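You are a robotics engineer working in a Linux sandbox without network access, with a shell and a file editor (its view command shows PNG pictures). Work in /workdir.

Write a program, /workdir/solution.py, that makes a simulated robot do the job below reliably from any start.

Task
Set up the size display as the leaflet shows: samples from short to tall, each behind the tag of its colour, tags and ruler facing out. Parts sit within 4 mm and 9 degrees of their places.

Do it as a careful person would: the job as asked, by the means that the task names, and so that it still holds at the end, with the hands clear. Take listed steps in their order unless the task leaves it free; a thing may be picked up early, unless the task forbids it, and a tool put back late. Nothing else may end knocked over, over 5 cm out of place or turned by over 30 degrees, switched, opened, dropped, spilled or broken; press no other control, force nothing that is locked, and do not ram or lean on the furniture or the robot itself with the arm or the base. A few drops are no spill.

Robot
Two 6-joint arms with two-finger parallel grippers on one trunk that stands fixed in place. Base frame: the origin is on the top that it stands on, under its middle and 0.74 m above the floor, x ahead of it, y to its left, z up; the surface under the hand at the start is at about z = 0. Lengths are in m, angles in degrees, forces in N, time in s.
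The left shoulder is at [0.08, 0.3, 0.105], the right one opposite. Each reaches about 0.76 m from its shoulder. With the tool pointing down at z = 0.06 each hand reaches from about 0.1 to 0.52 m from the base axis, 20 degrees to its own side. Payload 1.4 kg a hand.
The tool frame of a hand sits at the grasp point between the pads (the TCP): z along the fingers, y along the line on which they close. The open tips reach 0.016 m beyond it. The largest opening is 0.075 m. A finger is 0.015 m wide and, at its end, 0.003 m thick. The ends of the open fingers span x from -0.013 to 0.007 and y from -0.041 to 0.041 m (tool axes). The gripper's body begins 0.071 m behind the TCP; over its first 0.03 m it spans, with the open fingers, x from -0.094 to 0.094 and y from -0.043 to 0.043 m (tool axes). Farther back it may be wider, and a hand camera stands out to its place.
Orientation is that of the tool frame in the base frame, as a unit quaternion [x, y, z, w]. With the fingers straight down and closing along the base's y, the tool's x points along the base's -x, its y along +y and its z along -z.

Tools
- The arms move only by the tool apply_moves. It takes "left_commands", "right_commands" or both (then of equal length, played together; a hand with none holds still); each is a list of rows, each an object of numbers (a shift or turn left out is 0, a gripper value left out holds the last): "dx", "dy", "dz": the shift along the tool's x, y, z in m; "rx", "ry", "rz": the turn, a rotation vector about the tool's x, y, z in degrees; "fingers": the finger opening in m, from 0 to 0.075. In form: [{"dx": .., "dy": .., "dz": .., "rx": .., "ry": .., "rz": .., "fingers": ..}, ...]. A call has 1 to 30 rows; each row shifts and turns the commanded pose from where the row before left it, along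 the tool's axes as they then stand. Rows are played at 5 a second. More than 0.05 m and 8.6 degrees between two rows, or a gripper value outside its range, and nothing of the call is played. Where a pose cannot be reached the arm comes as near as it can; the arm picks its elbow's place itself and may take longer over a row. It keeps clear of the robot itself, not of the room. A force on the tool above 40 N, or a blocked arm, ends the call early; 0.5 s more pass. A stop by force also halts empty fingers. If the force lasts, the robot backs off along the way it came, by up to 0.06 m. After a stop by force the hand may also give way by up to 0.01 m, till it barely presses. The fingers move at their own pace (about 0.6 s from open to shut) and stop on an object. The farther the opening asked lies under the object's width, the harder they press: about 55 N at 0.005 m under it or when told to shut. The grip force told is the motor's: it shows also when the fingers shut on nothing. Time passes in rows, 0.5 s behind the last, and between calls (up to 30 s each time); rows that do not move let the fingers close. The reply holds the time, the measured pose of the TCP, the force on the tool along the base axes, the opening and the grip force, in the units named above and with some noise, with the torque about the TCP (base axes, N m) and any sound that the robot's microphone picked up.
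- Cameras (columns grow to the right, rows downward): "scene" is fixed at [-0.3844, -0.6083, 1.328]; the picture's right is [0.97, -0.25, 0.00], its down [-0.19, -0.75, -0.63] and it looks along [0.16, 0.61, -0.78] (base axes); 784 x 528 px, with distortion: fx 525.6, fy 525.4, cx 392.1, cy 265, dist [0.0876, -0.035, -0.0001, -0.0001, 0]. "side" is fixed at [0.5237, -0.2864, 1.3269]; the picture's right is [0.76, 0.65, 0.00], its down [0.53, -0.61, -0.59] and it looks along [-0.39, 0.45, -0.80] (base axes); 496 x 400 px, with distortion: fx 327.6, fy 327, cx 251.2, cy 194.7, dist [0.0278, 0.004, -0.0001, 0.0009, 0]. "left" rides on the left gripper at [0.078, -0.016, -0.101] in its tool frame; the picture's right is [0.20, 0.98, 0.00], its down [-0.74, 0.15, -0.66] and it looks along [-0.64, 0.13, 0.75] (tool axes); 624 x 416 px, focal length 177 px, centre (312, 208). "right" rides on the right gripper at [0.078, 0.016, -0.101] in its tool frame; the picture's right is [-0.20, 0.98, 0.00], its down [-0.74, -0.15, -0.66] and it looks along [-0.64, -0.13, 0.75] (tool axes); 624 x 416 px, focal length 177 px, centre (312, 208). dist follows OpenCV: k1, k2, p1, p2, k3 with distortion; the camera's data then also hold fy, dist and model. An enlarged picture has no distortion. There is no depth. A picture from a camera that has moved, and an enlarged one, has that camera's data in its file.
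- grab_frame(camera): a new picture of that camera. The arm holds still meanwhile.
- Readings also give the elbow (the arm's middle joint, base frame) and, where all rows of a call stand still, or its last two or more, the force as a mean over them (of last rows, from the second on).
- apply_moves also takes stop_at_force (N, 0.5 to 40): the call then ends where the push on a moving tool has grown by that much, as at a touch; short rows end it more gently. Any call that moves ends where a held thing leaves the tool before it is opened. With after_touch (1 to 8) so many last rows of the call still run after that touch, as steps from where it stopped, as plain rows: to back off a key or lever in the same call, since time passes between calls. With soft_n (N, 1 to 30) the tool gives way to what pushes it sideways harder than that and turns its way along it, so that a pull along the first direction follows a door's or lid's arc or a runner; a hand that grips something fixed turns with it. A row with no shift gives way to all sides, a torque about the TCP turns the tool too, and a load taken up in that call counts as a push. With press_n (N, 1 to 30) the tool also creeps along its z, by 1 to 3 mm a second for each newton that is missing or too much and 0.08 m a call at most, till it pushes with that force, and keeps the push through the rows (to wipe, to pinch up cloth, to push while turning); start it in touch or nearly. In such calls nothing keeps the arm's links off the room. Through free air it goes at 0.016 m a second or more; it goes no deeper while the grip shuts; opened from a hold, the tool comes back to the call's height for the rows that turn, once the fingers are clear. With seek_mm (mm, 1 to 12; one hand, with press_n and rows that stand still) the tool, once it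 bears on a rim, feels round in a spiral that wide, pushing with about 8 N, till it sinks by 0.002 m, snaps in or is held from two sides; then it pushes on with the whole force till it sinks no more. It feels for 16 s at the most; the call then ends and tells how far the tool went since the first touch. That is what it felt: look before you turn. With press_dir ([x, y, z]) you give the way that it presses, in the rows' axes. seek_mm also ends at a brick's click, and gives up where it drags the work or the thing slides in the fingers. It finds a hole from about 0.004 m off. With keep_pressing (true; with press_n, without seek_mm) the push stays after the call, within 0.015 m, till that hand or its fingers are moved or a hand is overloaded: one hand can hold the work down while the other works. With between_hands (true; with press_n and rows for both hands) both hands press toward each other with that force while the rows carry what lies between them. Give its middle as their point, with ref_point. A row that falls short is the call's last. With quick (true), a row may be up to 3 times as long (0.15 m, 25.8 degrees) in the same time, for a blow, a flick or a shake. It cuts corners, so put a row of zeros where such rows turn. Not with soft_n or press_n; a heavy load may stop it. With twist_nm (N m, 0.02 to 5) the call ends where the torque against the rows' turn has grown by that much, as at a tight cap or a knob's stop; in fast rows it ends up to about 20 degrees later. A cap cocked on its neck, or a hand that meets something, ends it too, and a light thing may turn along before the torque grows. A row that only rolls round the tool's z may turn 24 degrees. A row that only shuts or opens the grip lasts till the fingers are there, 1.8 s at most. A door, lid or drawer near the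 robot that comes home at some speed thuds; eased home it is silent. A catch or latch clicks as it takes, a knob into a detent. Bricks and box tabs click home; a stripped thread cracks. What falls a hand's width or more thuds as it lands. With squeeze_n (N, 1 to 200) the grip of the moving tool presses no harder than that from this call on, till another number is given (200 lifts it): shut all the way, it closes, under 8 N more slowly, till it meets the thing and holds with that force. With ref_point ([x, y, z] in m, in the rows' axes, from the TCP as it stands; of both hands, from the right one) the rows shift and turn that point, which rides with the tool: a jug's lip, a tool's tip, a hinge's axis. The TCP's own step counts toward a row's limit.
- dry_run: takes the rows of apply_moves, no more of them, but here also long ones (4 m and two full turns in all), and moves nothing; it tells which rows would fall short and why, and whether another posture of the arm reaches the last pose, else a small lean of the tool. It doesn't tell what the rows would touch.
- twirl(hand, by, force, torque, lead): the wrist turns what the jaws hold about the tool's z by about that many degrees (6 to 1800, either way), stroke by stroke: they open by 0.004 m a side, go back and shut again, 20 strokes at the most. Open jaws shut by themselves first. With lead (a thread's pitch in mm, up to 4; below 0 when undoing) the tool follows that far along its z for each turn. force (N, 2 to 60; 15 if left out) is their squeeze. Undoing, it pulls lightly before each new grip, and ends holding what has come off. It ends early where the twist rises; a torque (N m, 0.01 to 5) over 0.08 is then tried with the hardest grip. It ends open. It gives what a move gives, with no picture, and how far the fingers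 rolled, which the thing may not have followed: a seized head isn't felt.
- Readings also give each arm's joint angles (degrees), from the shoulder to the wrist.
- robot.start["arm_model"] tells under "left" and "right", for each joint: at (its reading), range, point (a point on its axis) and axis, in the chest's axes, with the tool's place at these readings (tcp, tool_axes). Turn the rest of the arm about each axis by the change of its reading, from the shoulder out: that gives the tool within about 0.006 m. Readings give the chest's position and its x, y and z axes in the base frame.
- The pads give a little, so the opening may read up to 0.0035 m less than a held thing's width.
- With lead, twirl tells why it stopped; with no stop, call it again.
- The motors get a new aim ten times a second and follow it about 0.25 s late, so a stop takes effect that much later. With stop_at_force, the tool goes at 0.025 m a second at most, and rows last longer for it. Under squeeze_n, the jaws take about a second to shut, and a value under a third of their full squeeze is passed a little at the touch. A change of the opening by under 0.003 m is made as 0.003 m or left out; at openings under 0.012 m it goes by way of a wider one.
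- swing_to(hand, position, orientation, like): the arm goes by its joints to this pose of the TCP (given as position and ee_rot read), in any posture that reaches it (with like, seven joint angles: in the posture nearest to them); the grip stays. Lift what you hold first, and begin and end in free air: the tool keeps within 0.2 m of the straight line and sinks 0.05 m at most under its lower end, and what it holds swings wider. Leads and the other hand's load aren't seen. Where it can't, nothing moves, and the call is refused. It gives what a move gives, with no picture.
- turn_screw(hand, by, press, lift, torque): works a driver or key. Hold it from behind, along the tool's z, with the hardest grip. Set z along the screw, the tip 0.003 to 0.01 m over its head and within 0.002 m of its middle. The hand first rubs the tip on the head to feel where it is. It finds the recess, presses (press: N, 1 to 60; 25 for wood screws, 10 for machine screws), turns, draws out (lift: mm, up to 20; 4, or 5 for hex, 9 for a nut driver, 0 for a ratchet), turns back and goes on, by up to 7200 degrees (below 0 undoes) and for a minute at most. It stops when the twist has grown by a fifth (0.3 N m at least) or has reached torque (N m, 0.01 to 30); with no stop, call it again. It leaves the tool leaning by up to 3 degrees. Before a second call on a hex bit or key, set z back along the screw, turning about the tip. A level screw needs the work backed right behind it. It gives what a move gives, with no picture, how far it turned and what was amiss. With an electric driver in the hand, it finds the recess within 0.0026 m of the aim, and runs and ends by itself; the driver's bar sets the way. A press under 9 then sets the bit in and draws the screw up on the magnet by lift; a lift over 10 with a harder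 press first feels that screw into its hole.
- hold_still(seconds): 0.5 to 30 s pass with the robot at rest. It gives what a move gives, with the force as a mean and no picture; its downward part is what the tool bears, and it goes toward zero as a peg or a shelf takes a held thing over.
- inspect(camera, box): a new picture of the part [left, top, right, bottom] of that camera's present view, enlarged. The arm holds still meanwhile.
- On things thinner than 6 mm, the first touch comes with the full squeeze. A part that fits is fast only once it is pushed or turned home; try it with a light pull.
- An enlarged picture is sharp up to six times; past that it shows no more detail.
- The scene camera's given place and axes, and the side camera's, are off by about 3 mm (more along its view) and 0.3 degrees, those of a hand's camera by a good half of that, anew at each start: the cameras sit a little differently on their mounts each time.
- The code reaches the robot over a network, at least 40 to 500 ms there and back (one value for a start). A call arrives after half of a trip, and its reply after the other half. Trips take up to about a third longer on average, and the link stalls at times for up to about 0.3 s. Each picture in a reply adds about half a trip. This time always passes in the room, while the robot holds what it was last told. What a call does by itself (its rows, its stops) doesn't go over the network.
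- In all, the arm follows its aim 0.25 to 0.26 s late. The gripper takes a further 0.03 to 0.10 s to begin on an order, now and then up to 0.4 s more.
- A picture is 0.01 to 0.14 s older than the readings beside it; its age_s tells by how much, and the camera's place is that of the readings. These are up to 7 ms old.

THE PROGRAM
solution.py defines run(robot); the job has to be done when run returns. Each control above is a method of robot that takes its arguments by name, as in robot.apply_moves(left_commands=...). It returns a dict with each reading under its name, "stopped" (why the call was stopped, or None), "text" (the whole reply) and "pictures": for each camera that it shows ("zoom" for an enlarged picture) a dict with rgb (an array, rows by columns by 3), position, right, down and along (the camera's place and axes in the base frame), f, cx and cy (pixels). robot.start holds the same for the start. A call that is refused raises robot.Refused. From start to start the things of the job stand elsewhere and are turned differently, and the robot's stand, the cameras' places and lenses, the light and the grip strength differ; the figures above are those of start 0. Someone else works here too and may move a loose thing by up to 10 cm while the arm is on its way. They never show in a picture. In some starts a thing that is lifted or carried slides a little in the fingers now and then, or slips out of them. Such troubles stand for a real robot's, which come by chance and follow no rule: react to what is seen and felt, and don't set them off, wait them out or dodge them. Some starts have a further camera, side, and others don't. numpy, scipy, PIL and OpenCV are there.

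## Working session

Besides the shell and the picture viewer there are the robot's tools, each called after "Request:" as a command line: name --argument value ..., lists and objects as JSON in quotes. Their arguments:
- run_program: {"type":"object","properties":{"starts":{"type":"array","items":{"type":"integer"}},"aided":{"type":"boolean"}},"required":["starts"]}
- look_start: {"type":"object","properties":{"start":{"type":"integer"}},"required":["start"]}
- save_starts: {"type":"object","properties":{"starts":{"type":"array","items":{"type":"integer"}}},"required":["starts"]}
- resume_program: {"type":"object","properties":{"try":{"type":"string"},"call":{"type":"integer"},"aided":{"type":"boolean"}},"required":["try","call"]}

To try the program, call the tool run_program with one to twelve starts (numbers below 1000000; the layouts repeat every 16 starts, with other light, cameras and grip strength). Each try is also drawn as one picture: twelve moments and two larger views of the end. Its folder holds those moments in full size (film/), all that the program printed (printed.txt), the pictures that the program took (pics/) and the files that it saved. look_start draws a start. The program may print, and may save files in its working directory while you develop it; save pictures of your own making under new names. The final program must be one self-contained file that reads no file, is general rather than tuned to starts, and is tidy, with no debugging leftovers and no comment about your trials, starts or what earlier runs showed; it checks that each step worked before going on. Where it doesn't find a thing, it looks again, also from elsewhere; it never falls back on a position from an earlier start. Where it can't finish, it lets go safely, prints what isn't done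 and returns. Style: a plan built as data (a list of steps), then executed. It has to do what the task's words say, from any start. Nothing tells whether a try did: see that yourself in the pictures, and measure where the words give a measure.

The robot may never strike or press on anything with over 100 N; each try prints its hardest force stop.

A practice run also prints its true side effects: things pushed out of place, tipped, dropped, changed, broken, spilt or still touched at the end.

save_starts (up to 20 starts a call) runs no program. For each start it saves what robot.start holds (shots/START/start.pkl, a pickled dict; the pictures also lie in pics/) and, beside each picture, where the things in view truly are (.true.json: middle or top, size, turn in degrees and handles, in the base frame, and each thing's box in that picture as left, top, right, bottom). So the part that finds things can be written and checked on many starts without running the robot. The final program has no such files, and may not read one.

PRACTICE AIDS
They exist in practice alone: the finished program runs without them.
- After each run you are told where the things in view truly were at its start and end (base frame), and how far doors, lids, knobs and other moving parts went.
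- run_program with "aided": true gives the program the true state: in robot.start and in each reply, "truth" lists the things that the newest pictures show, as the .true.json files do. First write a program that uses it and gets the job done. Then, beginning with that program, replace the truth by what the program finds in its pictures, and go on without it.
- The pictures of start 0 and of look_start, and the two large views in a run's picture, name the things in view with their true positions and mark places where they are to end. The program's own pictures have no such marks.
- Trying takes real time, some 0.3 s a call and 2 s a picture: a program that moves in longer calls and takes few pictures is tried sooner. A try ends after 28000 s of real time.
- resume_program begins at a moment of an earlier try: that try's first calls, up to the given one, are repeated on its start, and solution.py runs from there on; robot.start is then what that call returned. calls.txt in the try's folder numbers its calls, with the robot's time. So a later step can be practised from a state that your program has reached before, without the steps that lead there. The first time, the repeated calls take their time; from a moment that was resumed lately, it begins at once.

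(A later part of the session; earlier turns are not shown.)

```bash
cd /workdir; cat src/55_scene.py src/60_planner.py
```

```text
# ---------------------------------------------------------------- the scene

FOOTPRINTS = [Thing("arm's foot", Shape([Block(74, 204, 0, 12, DARK)]), shift(0.06, 0.3 * side)) for side in SIDES.values()]
FOOTPRINTS.append(Thing("mast's foot", Shape([Rod(62, 0, 70, DARK)]), np.eye(4)))
CLUTTER_CELL = 2 * CELL
BENCH = Thing("bench", None, np.eye(4))
SURE = 0.5      # the merit of a fit that needs no second look
PROVEN = 0.7    # and of one that near views bear out


@dataclass
class Seat:
    """Where a part's foot is to rest, in the frame of a holder, and how deep that lies."""
    holder: Thing
    local: np.ndarray
    depth: float

    @property
    def pose(self):
        return self.holder.pose @ self.local

    def has(self, part):
        off = inv(self.pose) @ part.pose
        askew = np.abs(np.angle(np.exp(1j * heading(off) * part.shape.turns))) / max(part.shape.turns, 1)
        return norm(off[:2, 3]) < 3.5 * MM and abs(off[Z, 3]) < 3 * MM and max(lean(off), askew) < 7 * DEG


class Scene:
    """Where the things of the job are, and how far each point is from everything else on the bench."""

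    def __init__(self, arms, views, board):
        self.arms = arms
        self.board = Thing("display board", BOARD, board)
        self.things = [self.board]
        self.doubts = []      # parts that were only glimpsed
        self.wide = [view for view in views if view.f < 200]
        self.things += find_leaflets(self.wide, self.things)
        self.find_rack(views)
        self.find_tray(views)
        for name, shape in [*SAMPLES.items(), ("plinth", PLINTH)]:
            self.find_parts(name, shape, views)
        self.map_clutter()

    def others(self, *things):
        return [thing for thing in self.things if thing not in things]

    def like(self, shape):
        return [thing for thing in self.things if thing.shape is shape]

    def holder_of(self, part):
        """What a part stands in, if anything."""
        foot = part.pose[:3, 3] + UP * 3 * MM
        holders = [thing for thing in self.others(part) if part.shape.holds and thing.distance(foot) < 0]
        return max(holders, key=lambda thing: thing.pose[Z, 3], default=None)

    def depth_of(self, part):
        holder = self.holder_of(part)
        return holder.pose[Z, 3] + holder.shape.height - part.pose[Z, 3] if holder else 0.0

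    def with_contents(self, holder):
        inside = [thing for thing in self.others(holder) if self.holder_of(thing) is holder]
        return [holder] + [thing for inner in inside for thing in self.with_contents(inner)]

    def move(self, holder, pose):
        """Give a thing a new pose, along with whatever stands in it."""
        change = pose @ inv(holder.pose)
        for thing in self.with_contents(holder):
            thing.pose = change @ thing.pose

    def find_rack(self, views):
        """The rack, with the ruler and the tags in it."""
        def likeness(shape, pose):
            x, y, z = np.meshgrid(np.linspace(-13, 13, 5), [-3, 0, 3], np.linspace(0.55, 0.98, 6) * shape.height / MM)
            return votes(views, apply(pose, np.stack([x, y, z], -1).reshape(-1, 3) * MM), shape.colour).mean()

        lit = BROWN | RED | PURPLE | YELLOW | ORANGE | TEAL | BLUE
        top = GRID + UP * RACK.height
        image = np.minimum(votes(views, top, lit), 3 * ndimage.uniform_filter(votes(views, top, BROWN), 7))
        pose = best_oblong(image, RACK)
        pose = max(pose, pose @ turn(Z, np.pi), key=lambda end: likeness(RULER, end @ RACK_SEATS[0]))
        things = [Thing("tag rack", RACK, pose), Thing("ruler", RULER, pose @ RACK_SEATS[0])]
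        for _ in range(3):
            scores = np.array([[likeness(shape, pose @ seat) for seat in RACK_SEATS[1:]] for shape in TAGS.values()])
            things[2:] = [Thing(f"{name}'s tag", shape, things[0].pose @ RACK_SEATS[1 + k])
                          for (name, shape), k in zip(TAGS.items(), linear_sum_assignment(-scores)[1])]
            seen = settle(Group(things), views, pose, self.things, yaw=2 * DEG)
            print("  rack", scores.max(1).round(2), round(seen.support, 2), seen.count, untwist(inv(pose) @ seen.pose) / U)  # dbg
            pose = seen.pose
        if seen.support > 0.3:
            self.things += things
            self.move(things[0], pose)

    def free(self, *ignore):
        """The cells of GRID on which no known thing stands."""
        return np.min([thing.distance(GRID + UP * 0.005) for thing in self.others(*ignore) + FOOTPRINTS], axis=0) > 5 * MM

    def find_tray(self, views):
        near = self.free() & (norm(GRID - self.board.pose[:3, 3]) < 0.38)
        tray = settle(TRAY, views, best_oblong(votes(views, GRID + UP * TRAY.height, BROWN) * near, TRAY), self.things, yaw=2 * DEG)
        print("  tray", round(tray.support, 2))  # dbg
        if tray.support > 0.4:
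            self.things.append(Thing("tray", TRAY, tray.pose))

    def missing(self, shape):
        return (len(PLACES) if shape is PLINTH else 1) - len(self.like(shape))

    def glimpses(self, shape, views, ways, cells, count):
        """The likeliest fits, no two at one place, of a part that rests in one of these ways on these cells or in the tray."""
        cells = cells & (norm(GRID - self.board.pose[:3, 3]) < 0.62) & (np.min([thing.distance(GRID) for thing in FOOTPRINTS], 0) > 5 * MM)
        fits = [seen for rest in ways for seen in search(shape, views, rest, self.things, cells, count)]
        for tray in self.like(TRAY) if not shape.turns else ():
            fits += search(shape, views, shift(z=5 * MM), self.others(tray), tray.distance(GRID + UP * 0.01) < 0, 1)
        fits.sort(key=merit, reverse=True)
        middles = np.array([apply(seen.pose, shape.middle) for seen in fits])
        print("   glimpses", [(round(merit(f), 2), (m / MM).round().tolist()) for f, m in zip(fits[:count], middles)])  # dbg
        return [seen for k, seen in enumerate(fits) if (norm(middles[:k] - middles[k]) > 0.03).all()][:count]

    def find_parts(self, name, shape, views):
        """Search for the parts of this shape where they stand at first: on the bench and in the tray."""
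        for seen in self.glimpses(shape, views, [np.eye(4)], self.free(), 2 * self.missing(shape) + 3):
            sure = self.missing(shape) and merit(seen) > SURE
            (self.things if sure else self.doubts).append(Thing(name, shape, seen.pose))

    def map_clutter(self):
        """Whatever else stands about: space counts as taken up to where rays to the bare bench pass."""
        ground = GRID[::2, ::2]
        known = np.min([thing.distance(ground + UP * 0.005) for thing in self.things + FOOTPRINTS], axis=0) < 14 * MM
        backdrop = np.full(known.shape, WOOD)
        for leaflet in self.like(LEAFLET):
            local = apply(inv(leaflet.pose @ inv(LEAFLET_LEAN)), ground)
            known |= (np.abs(local[..., X]) < 0.225) & (local[..., Y] > -0.02) & (local[..., Y] < 0.2)
            backdrop[(np.abs(local[..., X]) < 0.225) & (np.abs(local[..., Y]) < 0.08)] |= PRINT
        self.taken = np.zeros(ground.shape[:2] + (50,), bool)
        column = ~known & (ground[..., X] > -0.03)
        for level in range(27):
            agree, asked = tally(self.wide, ground[column] + UP * level * CLUTTER_CELL, backdrop[column])
            column[column] = agree < np.clip(0.2 * asked, 0.9, 1.9)
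            self.taken[..., level] = column
        self.keep_clutter(True)

    def keep_clutter(self, cells):
        self.taken &= ndimage.binary_opening(self.taken[..., 0] & cells, np.ones((2, 2)))[..., None]
        self.clutter = (ndimage.distance_transform_edt(~self.taken) - 0.5).astype(np.float32) * CLUTTER_CELL

    def clutter_distance(self, points):
        cells = np.moveaxis((points - GRID[0, 0]) / CLUTTER_CELL, -1, 0)
        return ndimage.map_coordinates(self.clutter, cells, order=1, mode="nearest")

    def open_spots(self, count=5):
        """Places on the bare bench, with much room round them and within easy reach."""
        ground = GRID[::2, ::2].reshape(-1, 3)
        room = np.min([thing.distance(ground + UP * 0.01) for thing in self.things + FOOTPRINTS] + [self.clutter_distance(ground)], axis=0)
        reach = np.min([np.abs(norm((ground - arm.foot[:3, 3])[:, :2]) - 0.25) for arm in self.arms], axis=0)
        worth = np.minimum(room, 0.09) - 0.2 * reach - 0.05 * norm(ground - self.board.pose[:3, 3]) - (ground[:, X] < 0.1)
        spots = []
        for _ in range(count):
            spots.append(ground[worth.argmax()])
            worth[norm(ground - spots[-1]) < 0.08] = -np.inf
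        return spots

    def stops_for(self, part, *seats):
        """Where a part can wait for a new grip: standing on the bench or, if it is thin, in a slot; else lying on the bench."""
        shape, others, stops = part.shape, self.others(part), []
        ways = [turn(Z, yaw * DEG) @ shift(*-apply(rest, shape.middle)[:2]) @ rest for rest in rests(shape)[1:] for yaw in range(0, 360, 30)]
        if shape.turns == 1:
            slots = [*seats] + [Seat(rack, local, RACK.height - local[Z, 3]) for rack in self.like(RACK)
                                for local in (RACK_SEATS[:1] if shape is RULER else RACK_SEATS[1:])]
            stops = [Seat(slot.holder, slot.local @ turn(Z, yaw), slot.depth) for slot in slots for yaw in (0, np.pi)
                     if all(norm((slot.pose - thing.pose)[:3, 3]) > 0.01 for thing in self.others(part, slot.holder))]
            ways += [way @ turn(Z, np.pi) for way in ways]
        else:
            ways[:0] = turn(Z, np.arange(3 if shape.turns else 1) * 30 * DEG)
        for way, spot in itertools.product(ways, self.open_spots()):
            skin = apply(shift(*spot) @ way, shape.skin)
            if min(self.clutter_distance(skin).min(), *(thing.distance(skin).min() for thing in others + FOOTPRINTS)) > 15 * MM:
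                stops.append(Seat(BENCH, shift(*spot) @ way, 0.0))
        return stops

    def watch(self, view, carried=()):
        """Notice if the bare bench or board shows where a thing should stand."""
        for thing in self.things:
            if thing.shape.turns != 1 and norm(thing.pose[:3, 3] - view.camera[:3, 3]) < 0.45:
                points = apply(thing.pose, thing.shape.skin[thing.shape.skin[:, Z] > self.depth_of(thing)])
                shown = view.shows(points) * ~view.hidden(points, self.others(thing) + list(carried))
                if np.mean(shown & (WOOD | GREEN) > 0) > 0.65 and np.mean(shown & thing.shape.colour > 0) < 0.04:
                    raise Lost(thing)

    def admit(self, thing, pose):
        """Enter a thing where it has been found, in place of any clutter there."""
        if thing in self.things:
            self.move(thing, pose)
        else:
            thing.pose = pose
            self.things.append(thing)
        self.keep_clutter(thing.distance(GRID[::2, ::2] + UP * 0.005) > 14 * MM)

    def find_holder(self, holder, views, radius):
        """Search these views for the board or the rack within the radius of where it was; tells whether it is there."""
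        group = self.with_contents(holder)
        shape, others = Group(group), self.others(*group)
        colours = reduce(int.__or__, [member.shape.colour for member in group])
        near = self.free(*group) & (norm(GRID - holder.pose[:3, 3] * [1, 1, 0]) < radius + holder.shape.radius)
        pose = best_oblong(votes(views, GRID + UP * holder.shape.height, colours) * near, holder.shape)
        fits = [settle(shape, views, way, others, yaw=2 * DEG) for way in (holder.pose, pose, pose @ turn(Z, np.pi))]
        seen = max(fits, key=merit)
        proof = merit(borne_out(shape, views, seen.pose, others))
        print("  again", holder.name, [round(merit(f), 2) for f in fits], round(proof, 2), untwist(inv(holder.pose) @ seen.pose) / U)  # dbg
        if proof > PROVEN or merit(seen) > SURE:
            self.admit(holder, seen.pose)
            return True
        return False

    def identify(self, part, glimpse, views):
        """Tell from near views whether a lost part is where it was glimpsed, and how it stands, lies or leans there."""
        shape, middle = part.shape, apply(glimpse, part.shape.middle)
        things = [thing for thing in self.things if thing.distance(middle) < 0.2]
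        starts = [glimpse] + tumbles(shape, views, middle, things)
        poses = [settle(shape, views, pose, things, yaw=15 * DEG, loose=True).pose for pose in starts[:11]]
        resting = len(poses)
        poses += [float_fit(shape, views, pose, things) for pose in starts[:1] + starts[11:]]
        fits = [borne_out(shape, views, right_way_round(shape, views, pose, part.pose, things), things) for pose in poses]
        seen = max(fits[:resting], key=merit)
        seen = max([seen] + [other for other in fits[resting:] if merit(other) > merit(seen) + 0.08], key=merit)
        print("  identify", part.name, [round(merit(f), 2) for f in fits], apply(seen.pose, shape.middle) / MM, round(lean(seen.pose) / DEG))  # dbg
        if merit(seen) > PROVEN:
            self.admit(part, seen.pose)
        return merit(seen) > PROVEN
# ---------------------------------------------------------------- keeping clear

# Balls (x, y, z, radius) that cover the upper arm, the forearm and the wrist, each in its own frame.
ARM_BALLS = [np.array(balls) * MM for balls in (
    [(x, 0, z, 29) for z in range(60, 280, 30) for x in (-8, 16)],
    [(0, 0, 0, 40), (25, 0, 35, 36)] + [(x, 0, 60, 34) for x in range(55, 250, 32)],
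    [(0, 0, 0, 38), (0, 0, -74, 34), (38, 0, -74, 35), (25, 0, -35, 32)])]
# For a finger: z, some x, the radius, and how far the middle lies behind the pad (mm).
FINGER_BALLS = [(13, (1, 6), 3, 1.5), (3, (-9, -2, 5), 3.5, 2), (-9, (-19, -6, 5), 4.5, 3), (-22, (-30, -12, 3), 7, 6),
                (-37, (-46, -28, -12, 2), 10, 9), (-58, (-86, -65, -44, -23, -2), 14, 13)]
BODY_BALLS = ([(x, y, -84, 16) for x in (-80, -61, -42, -23, -4) for y in (-28, 0, 28)]
              + [(-44, 0, z, 36) for z in (-115, -150, -185)])
CAMERA_BALLS = [(15, -3, -115, 14), (40, -8, -115, 15), (60, -13, -113, 15), (80, -18, -112, 22)]     # left hand
FIXTURES = [Thing("mast", Shape([Rod(30, 0, 900, 0), Rod(55, 0, 100, 0)]))] + [
    Thing("arm's foot", Shape([Block(90, 230, 0, 30, 0)]), shift(0.06, 0.3 * side)) for side in SIDES.values()]
FIXTURES[0].pose = np.eye(4)
LEAST_GAP, TRAVEL_GAP = 2 * MM, 22 * MM
JOINT_REACH = np.array([0.35, 0.35, 0.3, 0.22, 0.17, 0.1])      # how far a turn of each joint moves the hand


def joint_distance(a, b):
    return norm((a - b) * JOINT_REACH)


def nearest_ways(ways, targets):
    """For each target, the way whose last stop is nearest to it, and that stop."""
    stops = np.array([way[-1] for way in ways])
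    nearest = joint_distance(targets[:, None], stops).argmin(1)
    return [ways[k] for k in nearest], stops[nearest]


def hand_balls(side, opening):
    fingers = [(x, s * (opening / 2 / MM + behind), z, radius)
               for z, xs, radius, behind in FINGER_BALLS for x in xs for s in (-1, 1)]
< truncated lines 262-323 >
...HIGHEST - flat)[reached] / (3 * DEG)).sum(-1)
            cost[reached] = np.where(gaps.min(-1) > LEAST_GAP, np.exp(-np.maximum(gaps, 0) / (6 * MM)).sum(-1) + ends, np.inf)
        return cost.reshape(q.shape[:-1])

    def route(self, goal):
        """Joint positions that lead to the goal. Trees of random steps grow from both ends till they meet."""
        ends = np.array([self.arm.read, goal])
        tips, tight = self.arm.tool(ends)[:, :3, 3], self.gaps(ends).min(-1) - 1.5 * MM

        def progress(a, b):
            """How much of each step from a to b is clear; only near the ends may the gaps be narrow."""
            counts = (joint_distance(a, b) / (9 * MM)).astype(int) + 2
            step, t = np.repeat(np.arange(len(a)), counts), np.concatenate([np.arange(1, n + 1) / n for n in counts])
            q = a[step] + t[:, None] * (b - a)[step]
            away = norm(self.arm.tool(q)[:, None, :3, 3] - tips)
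            blocked = self.gaps(q).min(-1) < np.minimum(TRAVEL_GAP, (tight + 0.15 * away).min(-1))
            share = np.ones(len(a))
            np.minimum.at(share, step[blocked], (t - 1 / counts[step])[blocked])
            return share

        def shortened(way):
            first, second = np.triu_indices(len(way), 1)
            cost = np.zeros((len(way),) * 2)
            cost[first, second] = (joint_distance(way[first], way[second]) + 0.02) * (
                (progress(way[first], way[second]) == 1) | (second == first + 1))
            before, kept = dijkstra(cost, indices=0, return_predecessors=True)[1], [len(way) - 1]
            while kept[0]:
                kept.insert(0, before[kept[0]])
            return way[kept]

        if progress(ends[:1], ends[1:])[0] == 1:
            return ends[1:]
        trees = [[ends[:1]], [ends[1:]]]      # each entry is the way from the tree's end to one of its tips
        for attempt in range(40):
            own, other = trees[attempt % 2], trees[1 - attempt % 2]
            targets = ends[0] + np.clip(RANDOM.uniform(-0.3, 1.3, (30, 1)), 0, 1) * (goal - ends[0])
            targets += RANDOM.normal(size=(30, 6)) * min(0.03 + 0.008 * attempt, 0.2) / JOINT_REACH
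            targets = np.clip(targets, LOWEST + 2 * DEG, HIGHEST - 2 * DEG)
            ways, starts = nearest_ways(own, targets)
            share = progress(starts, targets)
            grown = [np.vstack([way, start + t * (0.8 if t < 1 else 1) * (target - start)])
                     for way, start, target, t in zip(ways, starts, targets, share) if t > 0]
            if not grown:
                continue
            own += grown
            reached = np.array([way[-1] for way in grown])
            ways, starts = nearest_ways(other, reached)
            joined = [np.vstack([a, b[::-1]]) for a, b, t in zip(grown, ways, progress(reached, starts)) if t == 1]
            if joined:
                way = shortened(min(joined, key=lambda way: joint_distance(way[:-1], way[1:]).sum())[::1 - attempt % 2 * 2])
                return shortened(np.insert(way, range(1, len(way)), (way[:-1] + way[1:]) / 2, axis=0))[1:]
        raise Failed(f"the {self.arm.hand} arm has no clear way")

    def go(self, goal):
        if np.isnan(goal).any():
            raise Failed(f"the {self.arm.hand} arm cannot reach")
        self.arm.anchor()
        for _ in range(4):
            with suppress(Barred):
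                return self.arm.travel(self.route(goal))
        raise Failed(f"the {self.arm.hand} arm has no way past the robot's body")

    def vantage(self, points, near, far, used=()):
        """A roomy joint position, unlike the used ones, from which the camera has a slanting view of the points."""
        middle, count = points.mean(0), 3000
        spots = middle + RANDOM.uniform([-far, -far, max(self.floor, 0.05) + self.margin], [far, far, 0.24], (count, 3))
        q = self.arm.solve(standing(*spots.T[:2], RANDOM.uniform(-np.pi, np.pi, count), spots[:, Z])
                           @ turn(Y, RANDOM.uniform(-55, 35, count) * DEG) @ TOOL_DOWN)
        q = q[np.isfinite(q).all(-1) & (spots[:, X] > 0.1)]
        cameras = self.arm.tool(q) @ self.arm.mount()
        rays = middle - cameras[:, :3, 3]
        slant, ahead = np.arccos(-unit(rays)[:, Z]), np.sum(unit(rays) * cameras[:, :3, Z], -1)
        q = q[(norm(rays) > near) & (norm(rays) < far) & (slant > 25 * DEG) & (slant < 58 * DEG) & (ahead > 0.75)][:120]
        best = (0.0, None)
        for position in q[self.gaps(q).min(-1) > 30 * MM] if len(q) else ():
            view = View(self.arm, q=position)
            seen = view.inside(view.project(points), 10) & ~view.hidden(points, self.things)
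            fresh = min([joint_distance(position, other) for other in used] + [0.3])
            best = max(best, (seen.mean() ** 2 * fresh, position), key=lambda pair: pair[0])
        return best[1]


def line(tool, way, count=5):
    """Tool frames from this one on along a straight way."""
    return shift(*np.linspace(np.zeros(3), way, count).T) @ tool


# ---------------------------------------------------------------- choosing a grip

PAD = shift(z=6 * MM)       # the middle of the pads' touch, in the tool's frame
TIP = np.array([(0, 0, 16), (8, 0, 16), (-13, 0, 3)]) * MM
SPARE = 16 * MM             # how much wider than a part the fingers open
HOVER = 16 * MM             # how high over its holder a part comes and goes
INSET = 4.5 * MM            # how far from a seat's wall a leaning part comes down, and how deep it dips


@dataclass
class Grip:
    arm: Arm
    tool: np.ndarray        # the tool's frame in the part's
    width: float
    cost: float = 0.0

    def is_shut_on_part(self):
        return abs(self.arm.width - self.width + 1 * MM) < min(4 * MM, self.width / 2)


def variants(shape):
    """The turns about its axis that leave a part looking the same."""
    count = shape.turns or 24
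    return turn(Z, np.arange(count) * 2 * np.pi / count)


def spare_grips(shape, tool, tilt, by_edges):
    """Other places for a grip of this tilt, for a part that has fallen over or is hard to get at."""
    if by_edges and abs(tilt) > 35:     # with the fingertips just clear of a top on which it lies flat
        balls, side = hand_balls(1, 0.0)[:2 * len(FINGER_BALLS[0][1])], np.sign(tool[Y, Z])
        beyond = (side * apply(tool, balls[:, :3])[:, Y] + balls[:, 3]).max() - shape.solids[0].half[Y]
        flat = shift(y=-side * (beyond + LEAST_GAP + 1 * MM)) @ tool
        return [flat] + [shape.turned(Y, way * np.pi / 2) @ flat for way in (-1, 1) if shape is not RULER and abs(tilt) % 16 == 8]
    if shape.turns == 1 and not by_edges and abs(tilt) < 60:
        return [shift(x * MM, 0, 4 * MM) @ tool for x in (-8, 0, 8)]
    if shape is PLINTH and abs(tilt) < 60:      # at its edges, and from any side
        places = [turn(Y, (more - tilt) * DEG) @ TOOL_DOWN for more in (0, 4)]
        places = [shift(*shape.middle - place[:3, Z] * [7 * MM, 0, 3 * MM]) @ place @ shift(*-TIP[:2].mean(0)) for place in places]
        return [shape.turned(axis, quarters * np.pi / 2) @ place for place in places
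                for axis, quarters in ((Y, 0), (Y, 1), (Y, 2), (Y, 3), (X, 1), (X, 3))]
    return []


@cache
def grips_of(shape):
    """Tool frames for holding a part, the part's width between the pads for each, and how awkward it is."""
    yaws = np.arange(0, 360, 90) if shape.turns == 1 else [0]
    rows = []
    for height, yaw, tilt in itertools.product(shape.holds, yaws, range(-128, 129, 8)):
        by_edges = shape.turns == 1 and yaw % 180 == 90
        crosswise = abs(tilt) > 45 and shape.turns != 1     # nearer the tips, so that a lying part can be taken
        tool = turn(Z, yaw * DEG) @ turn(Y, -tilt * DEG) @ TOOL_DOWN @ inv(PAD) @ shift(z=-5 * MM * crosswise)
        tool[Z, 3] += height * MM - apply(tool, TIP)[:, Z].min()
        for place in [tool] * (abs(tilt) <= 80 or not shape.turns) + spare_grips(shape, tool, tilt, by_edges):
            width = 2 * (0.1 - shape.distance(apply(place @ PAD, [0, 0.1, 0])))
            if shape.turns:
                width = np.ptp(shape.corners @ place[:3, Y])
            balls = hand_balls(1, width + SPARE)
            if (shape.distance(apply(place, balls[:, :3])) - balls[:, 3]).min() > 5 * MM:
                rows.append((place, round(width, 4), (tilt / 70) ** 2 + by_edges + 2 * (place is not tool)))
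    return [np.array(column) for column in zip(*rows)]


def way_out(scene, arm, part, pose, tool, width):
    """The risk of the best straight way for the open hand to leave a part at this pose, and that way."""
    room, best = Room(scene, arm, width + SPARE, ignore=[part]), (np.inf, None)
    part = Thing(part.name, part.shape, pose)
    room.things.append(part)
    shut = hand_balls(arm.side, 0.0)
    across = unit(tool[:3, X] * [1, 1, 0])
    for way in (-tool[:3, Z], UP, unit(UP + across), unit(UP - across), across, -across):
        for length in (0.03, 0.045, 0.06, 0.08):
            if (part.distance(apply(tool, shut[:, :3]) + way * length) - shut[:, 3]).min() > 12 * MM:
                risks = room.risk(arm.solve(line(tool, way * length)))
                best = min(best, (risks.mean() + 2 * risks[-1] + 3 * length, way * length), key=lambda pair: pair[0])
                break
    return best


def view_cost(tools, arm, pose):
    """The hand's camera should see a place neither from the side nor from straight above."""
    slant = np.arccos(unit((tools @ arm.mount())[..., :3, 3] - pose[:3, 3])[..., Z])
    return (np.maximum(slant - 55 * DEG, 0) / (20 * DEG)) ** 2 + (np.maximum(20 * DEG - slant, 0) / (30 * DEG)) ** 2


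def station_costs(scene, arm, part, seat, tools, widths):
    """What it costs to hold a part in this seat and to lift it from there, for each grip and variant."""
    frames = seat.pose @ variants(part.shape) @ tools[:, None]
    q = arm.solve(np.stack([frames, shift(z=seat.depth + HOVER) @ frames]))
    q[:, ~np.isfinite(q).all((0, -1)) | (frames[..., Z, Z] > 0.2)] = np.nan
    costs = np.zeros(frames.shape[:2])
    for width in np.unique(widths):
        alike = widths == width
        costs[alike] = Room(scene, arm, width + SPARE, ignore=[part]).risk(q[:, alike]).sum(0)
    return costs + view_cost(frames, arm, seat.pose)


@dataclass
class Entry:
    """A leaning way into a seat: the toe, the lowest point of the part's foot, dips in first and is drawn to the wall."""
    seat: Seat
    toe: np.ndarray
    inset: np.ndarray       # how far from the wall the toe comes down
    slant: np.ndarray       # the lean, as a rotation vector

    def pose(self, height, inset=1.0):
        """The leaning part's pose, with the toe at this height over the seat's rim."""
        toe = self.toe + inset * self.inset + UP * (self.seat.depth + height)
        return self.seat.pose @ twist(np.r_[toe, self.slant]) @ shift(*-self.toe)


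def entries_of(shape, seat):
    """The ways to lean a part into a seat, each with a cost that grows as the lean gets smaller."""
    foot = shape.solids[0]
    if not shape.turns:
        return [(Entry(seat, out * foot.radius, -out * INSET, np.cross(UP, out) * slope * DEG), cost)
                for slope, cost in ((18, 0), (13, 0.4), (8, 1)) for out in Rod.spokes(np.arange(8) * np.pi / 4)]
    if shape.turns == 4:
        return [(Entry(seat, out * foot.half, -out * INSET, np.cross(UP, out) * slope * DEG), cost)
                for slope, cost in ((9, 0), (6, 0.4), (4, 1)) for out in np.array(list(itertools.product((-1, 1), (-1, 1), [0])))]
    return [(Entry(seat, out * foot.half, -out * INSET, np.cross(UP, out) * slope * DEG), cost)
            for slope, cost in ((13, 0), (10, 0.4), (7, 1.2)) for out in np.array([(-1, 0, 0), (1, 0, 0)])]


def choose_entry(scene, part, grip, seat, turns, margin=0.0):
    """The cost of the best entry with the part in one of these turns about its axis, and that entry."""
    entries, costs = zip(*(pair for turned in turns
                           for pair in entries_of(part.shape, Seat(seat.holder, seat.local @ turned, seat.depth))))
    tools = np.array([[entry.pose(HOVER), entry.pose(-INSET, 0), entry.seat.pose] for entry in entries]) @ grip.tool
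    q = grip.arm.solve(tools)
    q[~np.isfinite(q).all((1, 2))] = np.nan
    skin = part.shape.skin[part.shape.skin[:, Z] > seat.depth + 8 * MM]
    room = Room(scene, grip.arm, grip.width, apply(inv(grip.tool), skin), [part], margin=margin)
    costs = costs + room.risk(q).mean(1) + view_cost(tools[:, 0], grip.arm, seat.pose)
    return costs.min(), entries[costs.argmin()]


def choose_grip(scene, part, start, seat):
    """The best grip for carrying a part from one seat to another, or None."""
    tools, widths, awkward = grips_of(part.shape)
    options = []
    for arm in scene.arms:
        first, last = (station_costs(scene, arm, part, station, tools, widths) for station in (start, seat))
        costs = first + (last.min(1) + awkward)[:, None]
        for k, variant in zip(*np.unravel_index(np.argsort(costs, None)[:40], costs.shape)):
            options.append((costs[k, variant], arm, k, variant, last[k].argmin()))
    grips = []
    for cost, arm, k, *turned in sorted(options, key=lambda option: option[0]):
        if np.isinf(cost) or len(grips) == 6:
            break
        first, last = variants(part.shape)[turned]
        grip = Grip(arm, first @ tools[k], widths[k], cost)
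        grip.cost += way_out(scene, arm, part, start.pose, start.pose @ grip.tool, grip.width)[0]
        grip.cost += way_out(scene, arm, part, seat.pose, seat.pose @ last @ tools[k], grip.width)[0]
        if np.isfinite(grip.cost) and seat.depth:
            grip.cost += choose_entry(scene, part, grip, seat, [last @ inv(first)])[0]
        if np.isfinite(grip.cost):
            grips.append(grip)
    return min(grips, key=lambda grip: grip.cost, default=None)


def choose_stop(scene, part, start, seat, stops):
    """The grip and the stop with which the cheapest way to the seat begins, if the part is taken anew at each stop."""
    tools, widths, awkward = grips_of(part.shape)
    stations, grips = [start, seat, *stops], {}
    costs = np.array([np.concatenate([station_costs(scene, arm, part, station, tools, widths).min(1) + awkward / 2
                                      for arm in scene.arms]) for station in stations])
    moves = np.array([(costs + row).min(1) for row in costs]) + 10
    while len(grips) < 40:
        onward, way = dijkstra(moves.T, indices=1, return_predecessors=True)[1], [0]
        if onward[0] < 0:
            break
        while way[-1] != 1:
            way.append(onward[way[-1]])
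        for a, b in itertools.pairwise(way):
            if (a, b) not in grips:
                grips[a, b] = choose_grip(scene, part, stations[a], stations[b])
            if not grips[a, b]:
                moves[a, b] = np.inf
                break
        else:
            return grips[0, way[1]], stations[way[1]]
    return None
```

```bash
cd /workdir; sed -n 28,100p src/60_planner.py; cat dev/ed.py; cat dev/tb.py
```

```text
    nearest = joint_distance(targets[:, None], stops).argmin(1)
    return [ways[k] for k in nearest], stops[nearest]


def hand_balls(side, opening):
    fingers = [(x, s * (opening / 2 / MM + behind), z, radius)
               for z, xs, radius, behind in FINGER_BALLS for x in xs for s in (-1, 1)]
    return np.vstack([fingers, BODY_BALLS, np.multiply(CAMERA_BALLS, [1, side, 1, 1])]) * MM


class Room:
    """The space in which an arm moves while the other is parked, with its fingers at some opening and perhaps a load.

    The arm stays above the floor, and keeps the margin from all things on top of the usual gaps.
    """

    def __init__(self, scene, arm, opening, load=None, ignore=(), floor=0.0, margin=0.0):
        self.scene, self.arm, self.floor, self.margin = scene, arm, floor, margin
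        self.hand = hand_balls(arm.side, opening)
        if load is not None:
            self.hand = np.vstack([self.hand, np.pad(load, ((0, 0), (0, 1)))])
        self.things = scene.others(*ignore)
        for other in (other for other in scene.arms if other is not arm):
            upper, fore, _, tool = other.true_links(other.parked)
            self.things += [Thing("arm", UPPER_ARM, upper, 15 * MM), Thing("arm", FOREARM, fore @ shift(0.12), 15 * MM),
                            Thing("arm", Shape([Block(220, 100, -250, 20, 0)]), tool, 15 * MM),
                            Thing("arm", Shape([Rod(70, -105, 45, 0)]), other.foot, 15 * MM)]

    def gaps(self, q):
        """For each joint position, the gaps to the bench, the clutter, the robot itself and each thing."""
        groups = ARM_BALLS + [self.hand]
        centres = np.concatenate([apply(frame, balls[:, :3]) for frame, balls in zip(self.arm.true_links(q), groups)], 1)
        radii = np.concatenate([balls[:, 3] for balls in groups])
        gaps = [(centres[..., Z] - radii).min(1) - self.floor, (self.scene.clutter_distance(centres) - radii).min(1) - self.margin,
                self.body_gap(q)]
        for thing in self.things:
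            corners = apply(thing.pose, thing.shape.corners)
            middle = corners.mean(0)
            near = norm(centres - middle) < norm(corners - middle).max() + 0.08 + self.margin
            gap = np.ones(near.shape)
            if near.any():
                gap[near] = thing.distance(centres[near])
            gaps.append((gap - radii).min(1) - thing.berth - self.margin)
        return np.stack(gaps, -1)

    def body_gap(self, q):
        """The gap to the robot itself. Round a barred position, all that come as near to the body are ruled out."""
        gap = drawn = np.minimum(self.drawn_gap(q), self.drawn_gap(q + self.arm.error[OFFSET]))
        for barred in self.arm.barred:
            away, limit = joint_distance(q, barred), min(self.drawn_gap(barred[None])[0], 12 * MM)
            gap = np.min([gap, away - 8 * MM, np.maximum(drawn - limit, away - 50 * MM)], axis=0)
        return gap

    def drawn_gap(self, q):
        """The shapes of the robot are drawn with room to spare, so the hand may enter them a little."""
        upper, _, _, tool = links(q)
        frames = [(UPPER_ARM, upper @ shift(0.004)), (SHOULDER, turn(Z, q[:, 0]) @ shift(0.016))]
        frames += [(thing.shape, inv(self.arm.foot) @ thing.pose) for thing in FIXTURES]
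        return 5 * MM + np.min([(shape.distance(apply(inv(frame) @ tool, self.hand[:, :3])) - self.hand[:, 3]).min(1)
                                for shape, frame in frames], axis=0)

    def risk(self, q):
        """A cost that grows as gaps narrow and joints near their ends; infinite where the arm can't be."""
        flat = q.reshape(-1, 6)
        cost = np.full(len(flat), np.inf)
        reached = np.isfinite(flat).all(-1)
        if reached.any():
            gaps = self.gaps(flat[reached])
            ends = np.exp(-np.minimum(flat - LOWEST, HIGHEST - flat)[reached] / (3 * DEG)).sum(-1)
            cost[reached] = np.where(gaps.min(-1) > LEAST_GAP, np.exp(-np.maximum(gaps, 0) / (6 * MM)).sum(-1) + ends, np.inf)
        return cost.reshape(q.shape[:-1])

    def route(self, goal):
def sub(f,a,b):
    f='/workdir/'+f;s=open(f).read();assert s.count(a)==1,(f,s.count(a),a);open(f,'w').write(s.replace(a,b))
def between(f,a,b,new):
    f='/workdir/'+f;s=open(f).read();assert s.count(a)==1,(f,s.count(a),a);i=s.index(a);j=s.index(b,i+1) if b else len(s);open(f,'w').write(s[:i]+new+s[j:])
HEAD,GEO,ARM,SHP,VIS,SEA,CAL,SCN,PLN,WRK,RUN=['src/'+n+'.py' for n in '00_head 10_geometry 20_arm 30_shapes 40_vision 45_search 50_calibration 55_scene 60_planner 70_worker 80_plan'.split()]
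import sys,re
# tb.py run... : troubles per step
for d in sys.argv[1:]:
    out=[];step=''
    for l in open('/workdir/runs/%s/trace.txt'%d):
        if 'STEP' in l: step=l.split('STEP')[1].strip();new=True
        elif 'TROUBLE' in l:
            t=l.split('TROUBLE')[1].strip().replace('the ','').replace(' is not where it was',' LOST')
            if out and out[-1][1]==t and not new: out[-1][2]+=1
            else: out.append([('['+step+'] ' if new else '')+l.split()[0],t,1])
            new=False
    print(d,'; '.join('%s %s%s'%(a,t,' x%d'%n if n>1 else '') for a,t,n in out)[:1100])
```

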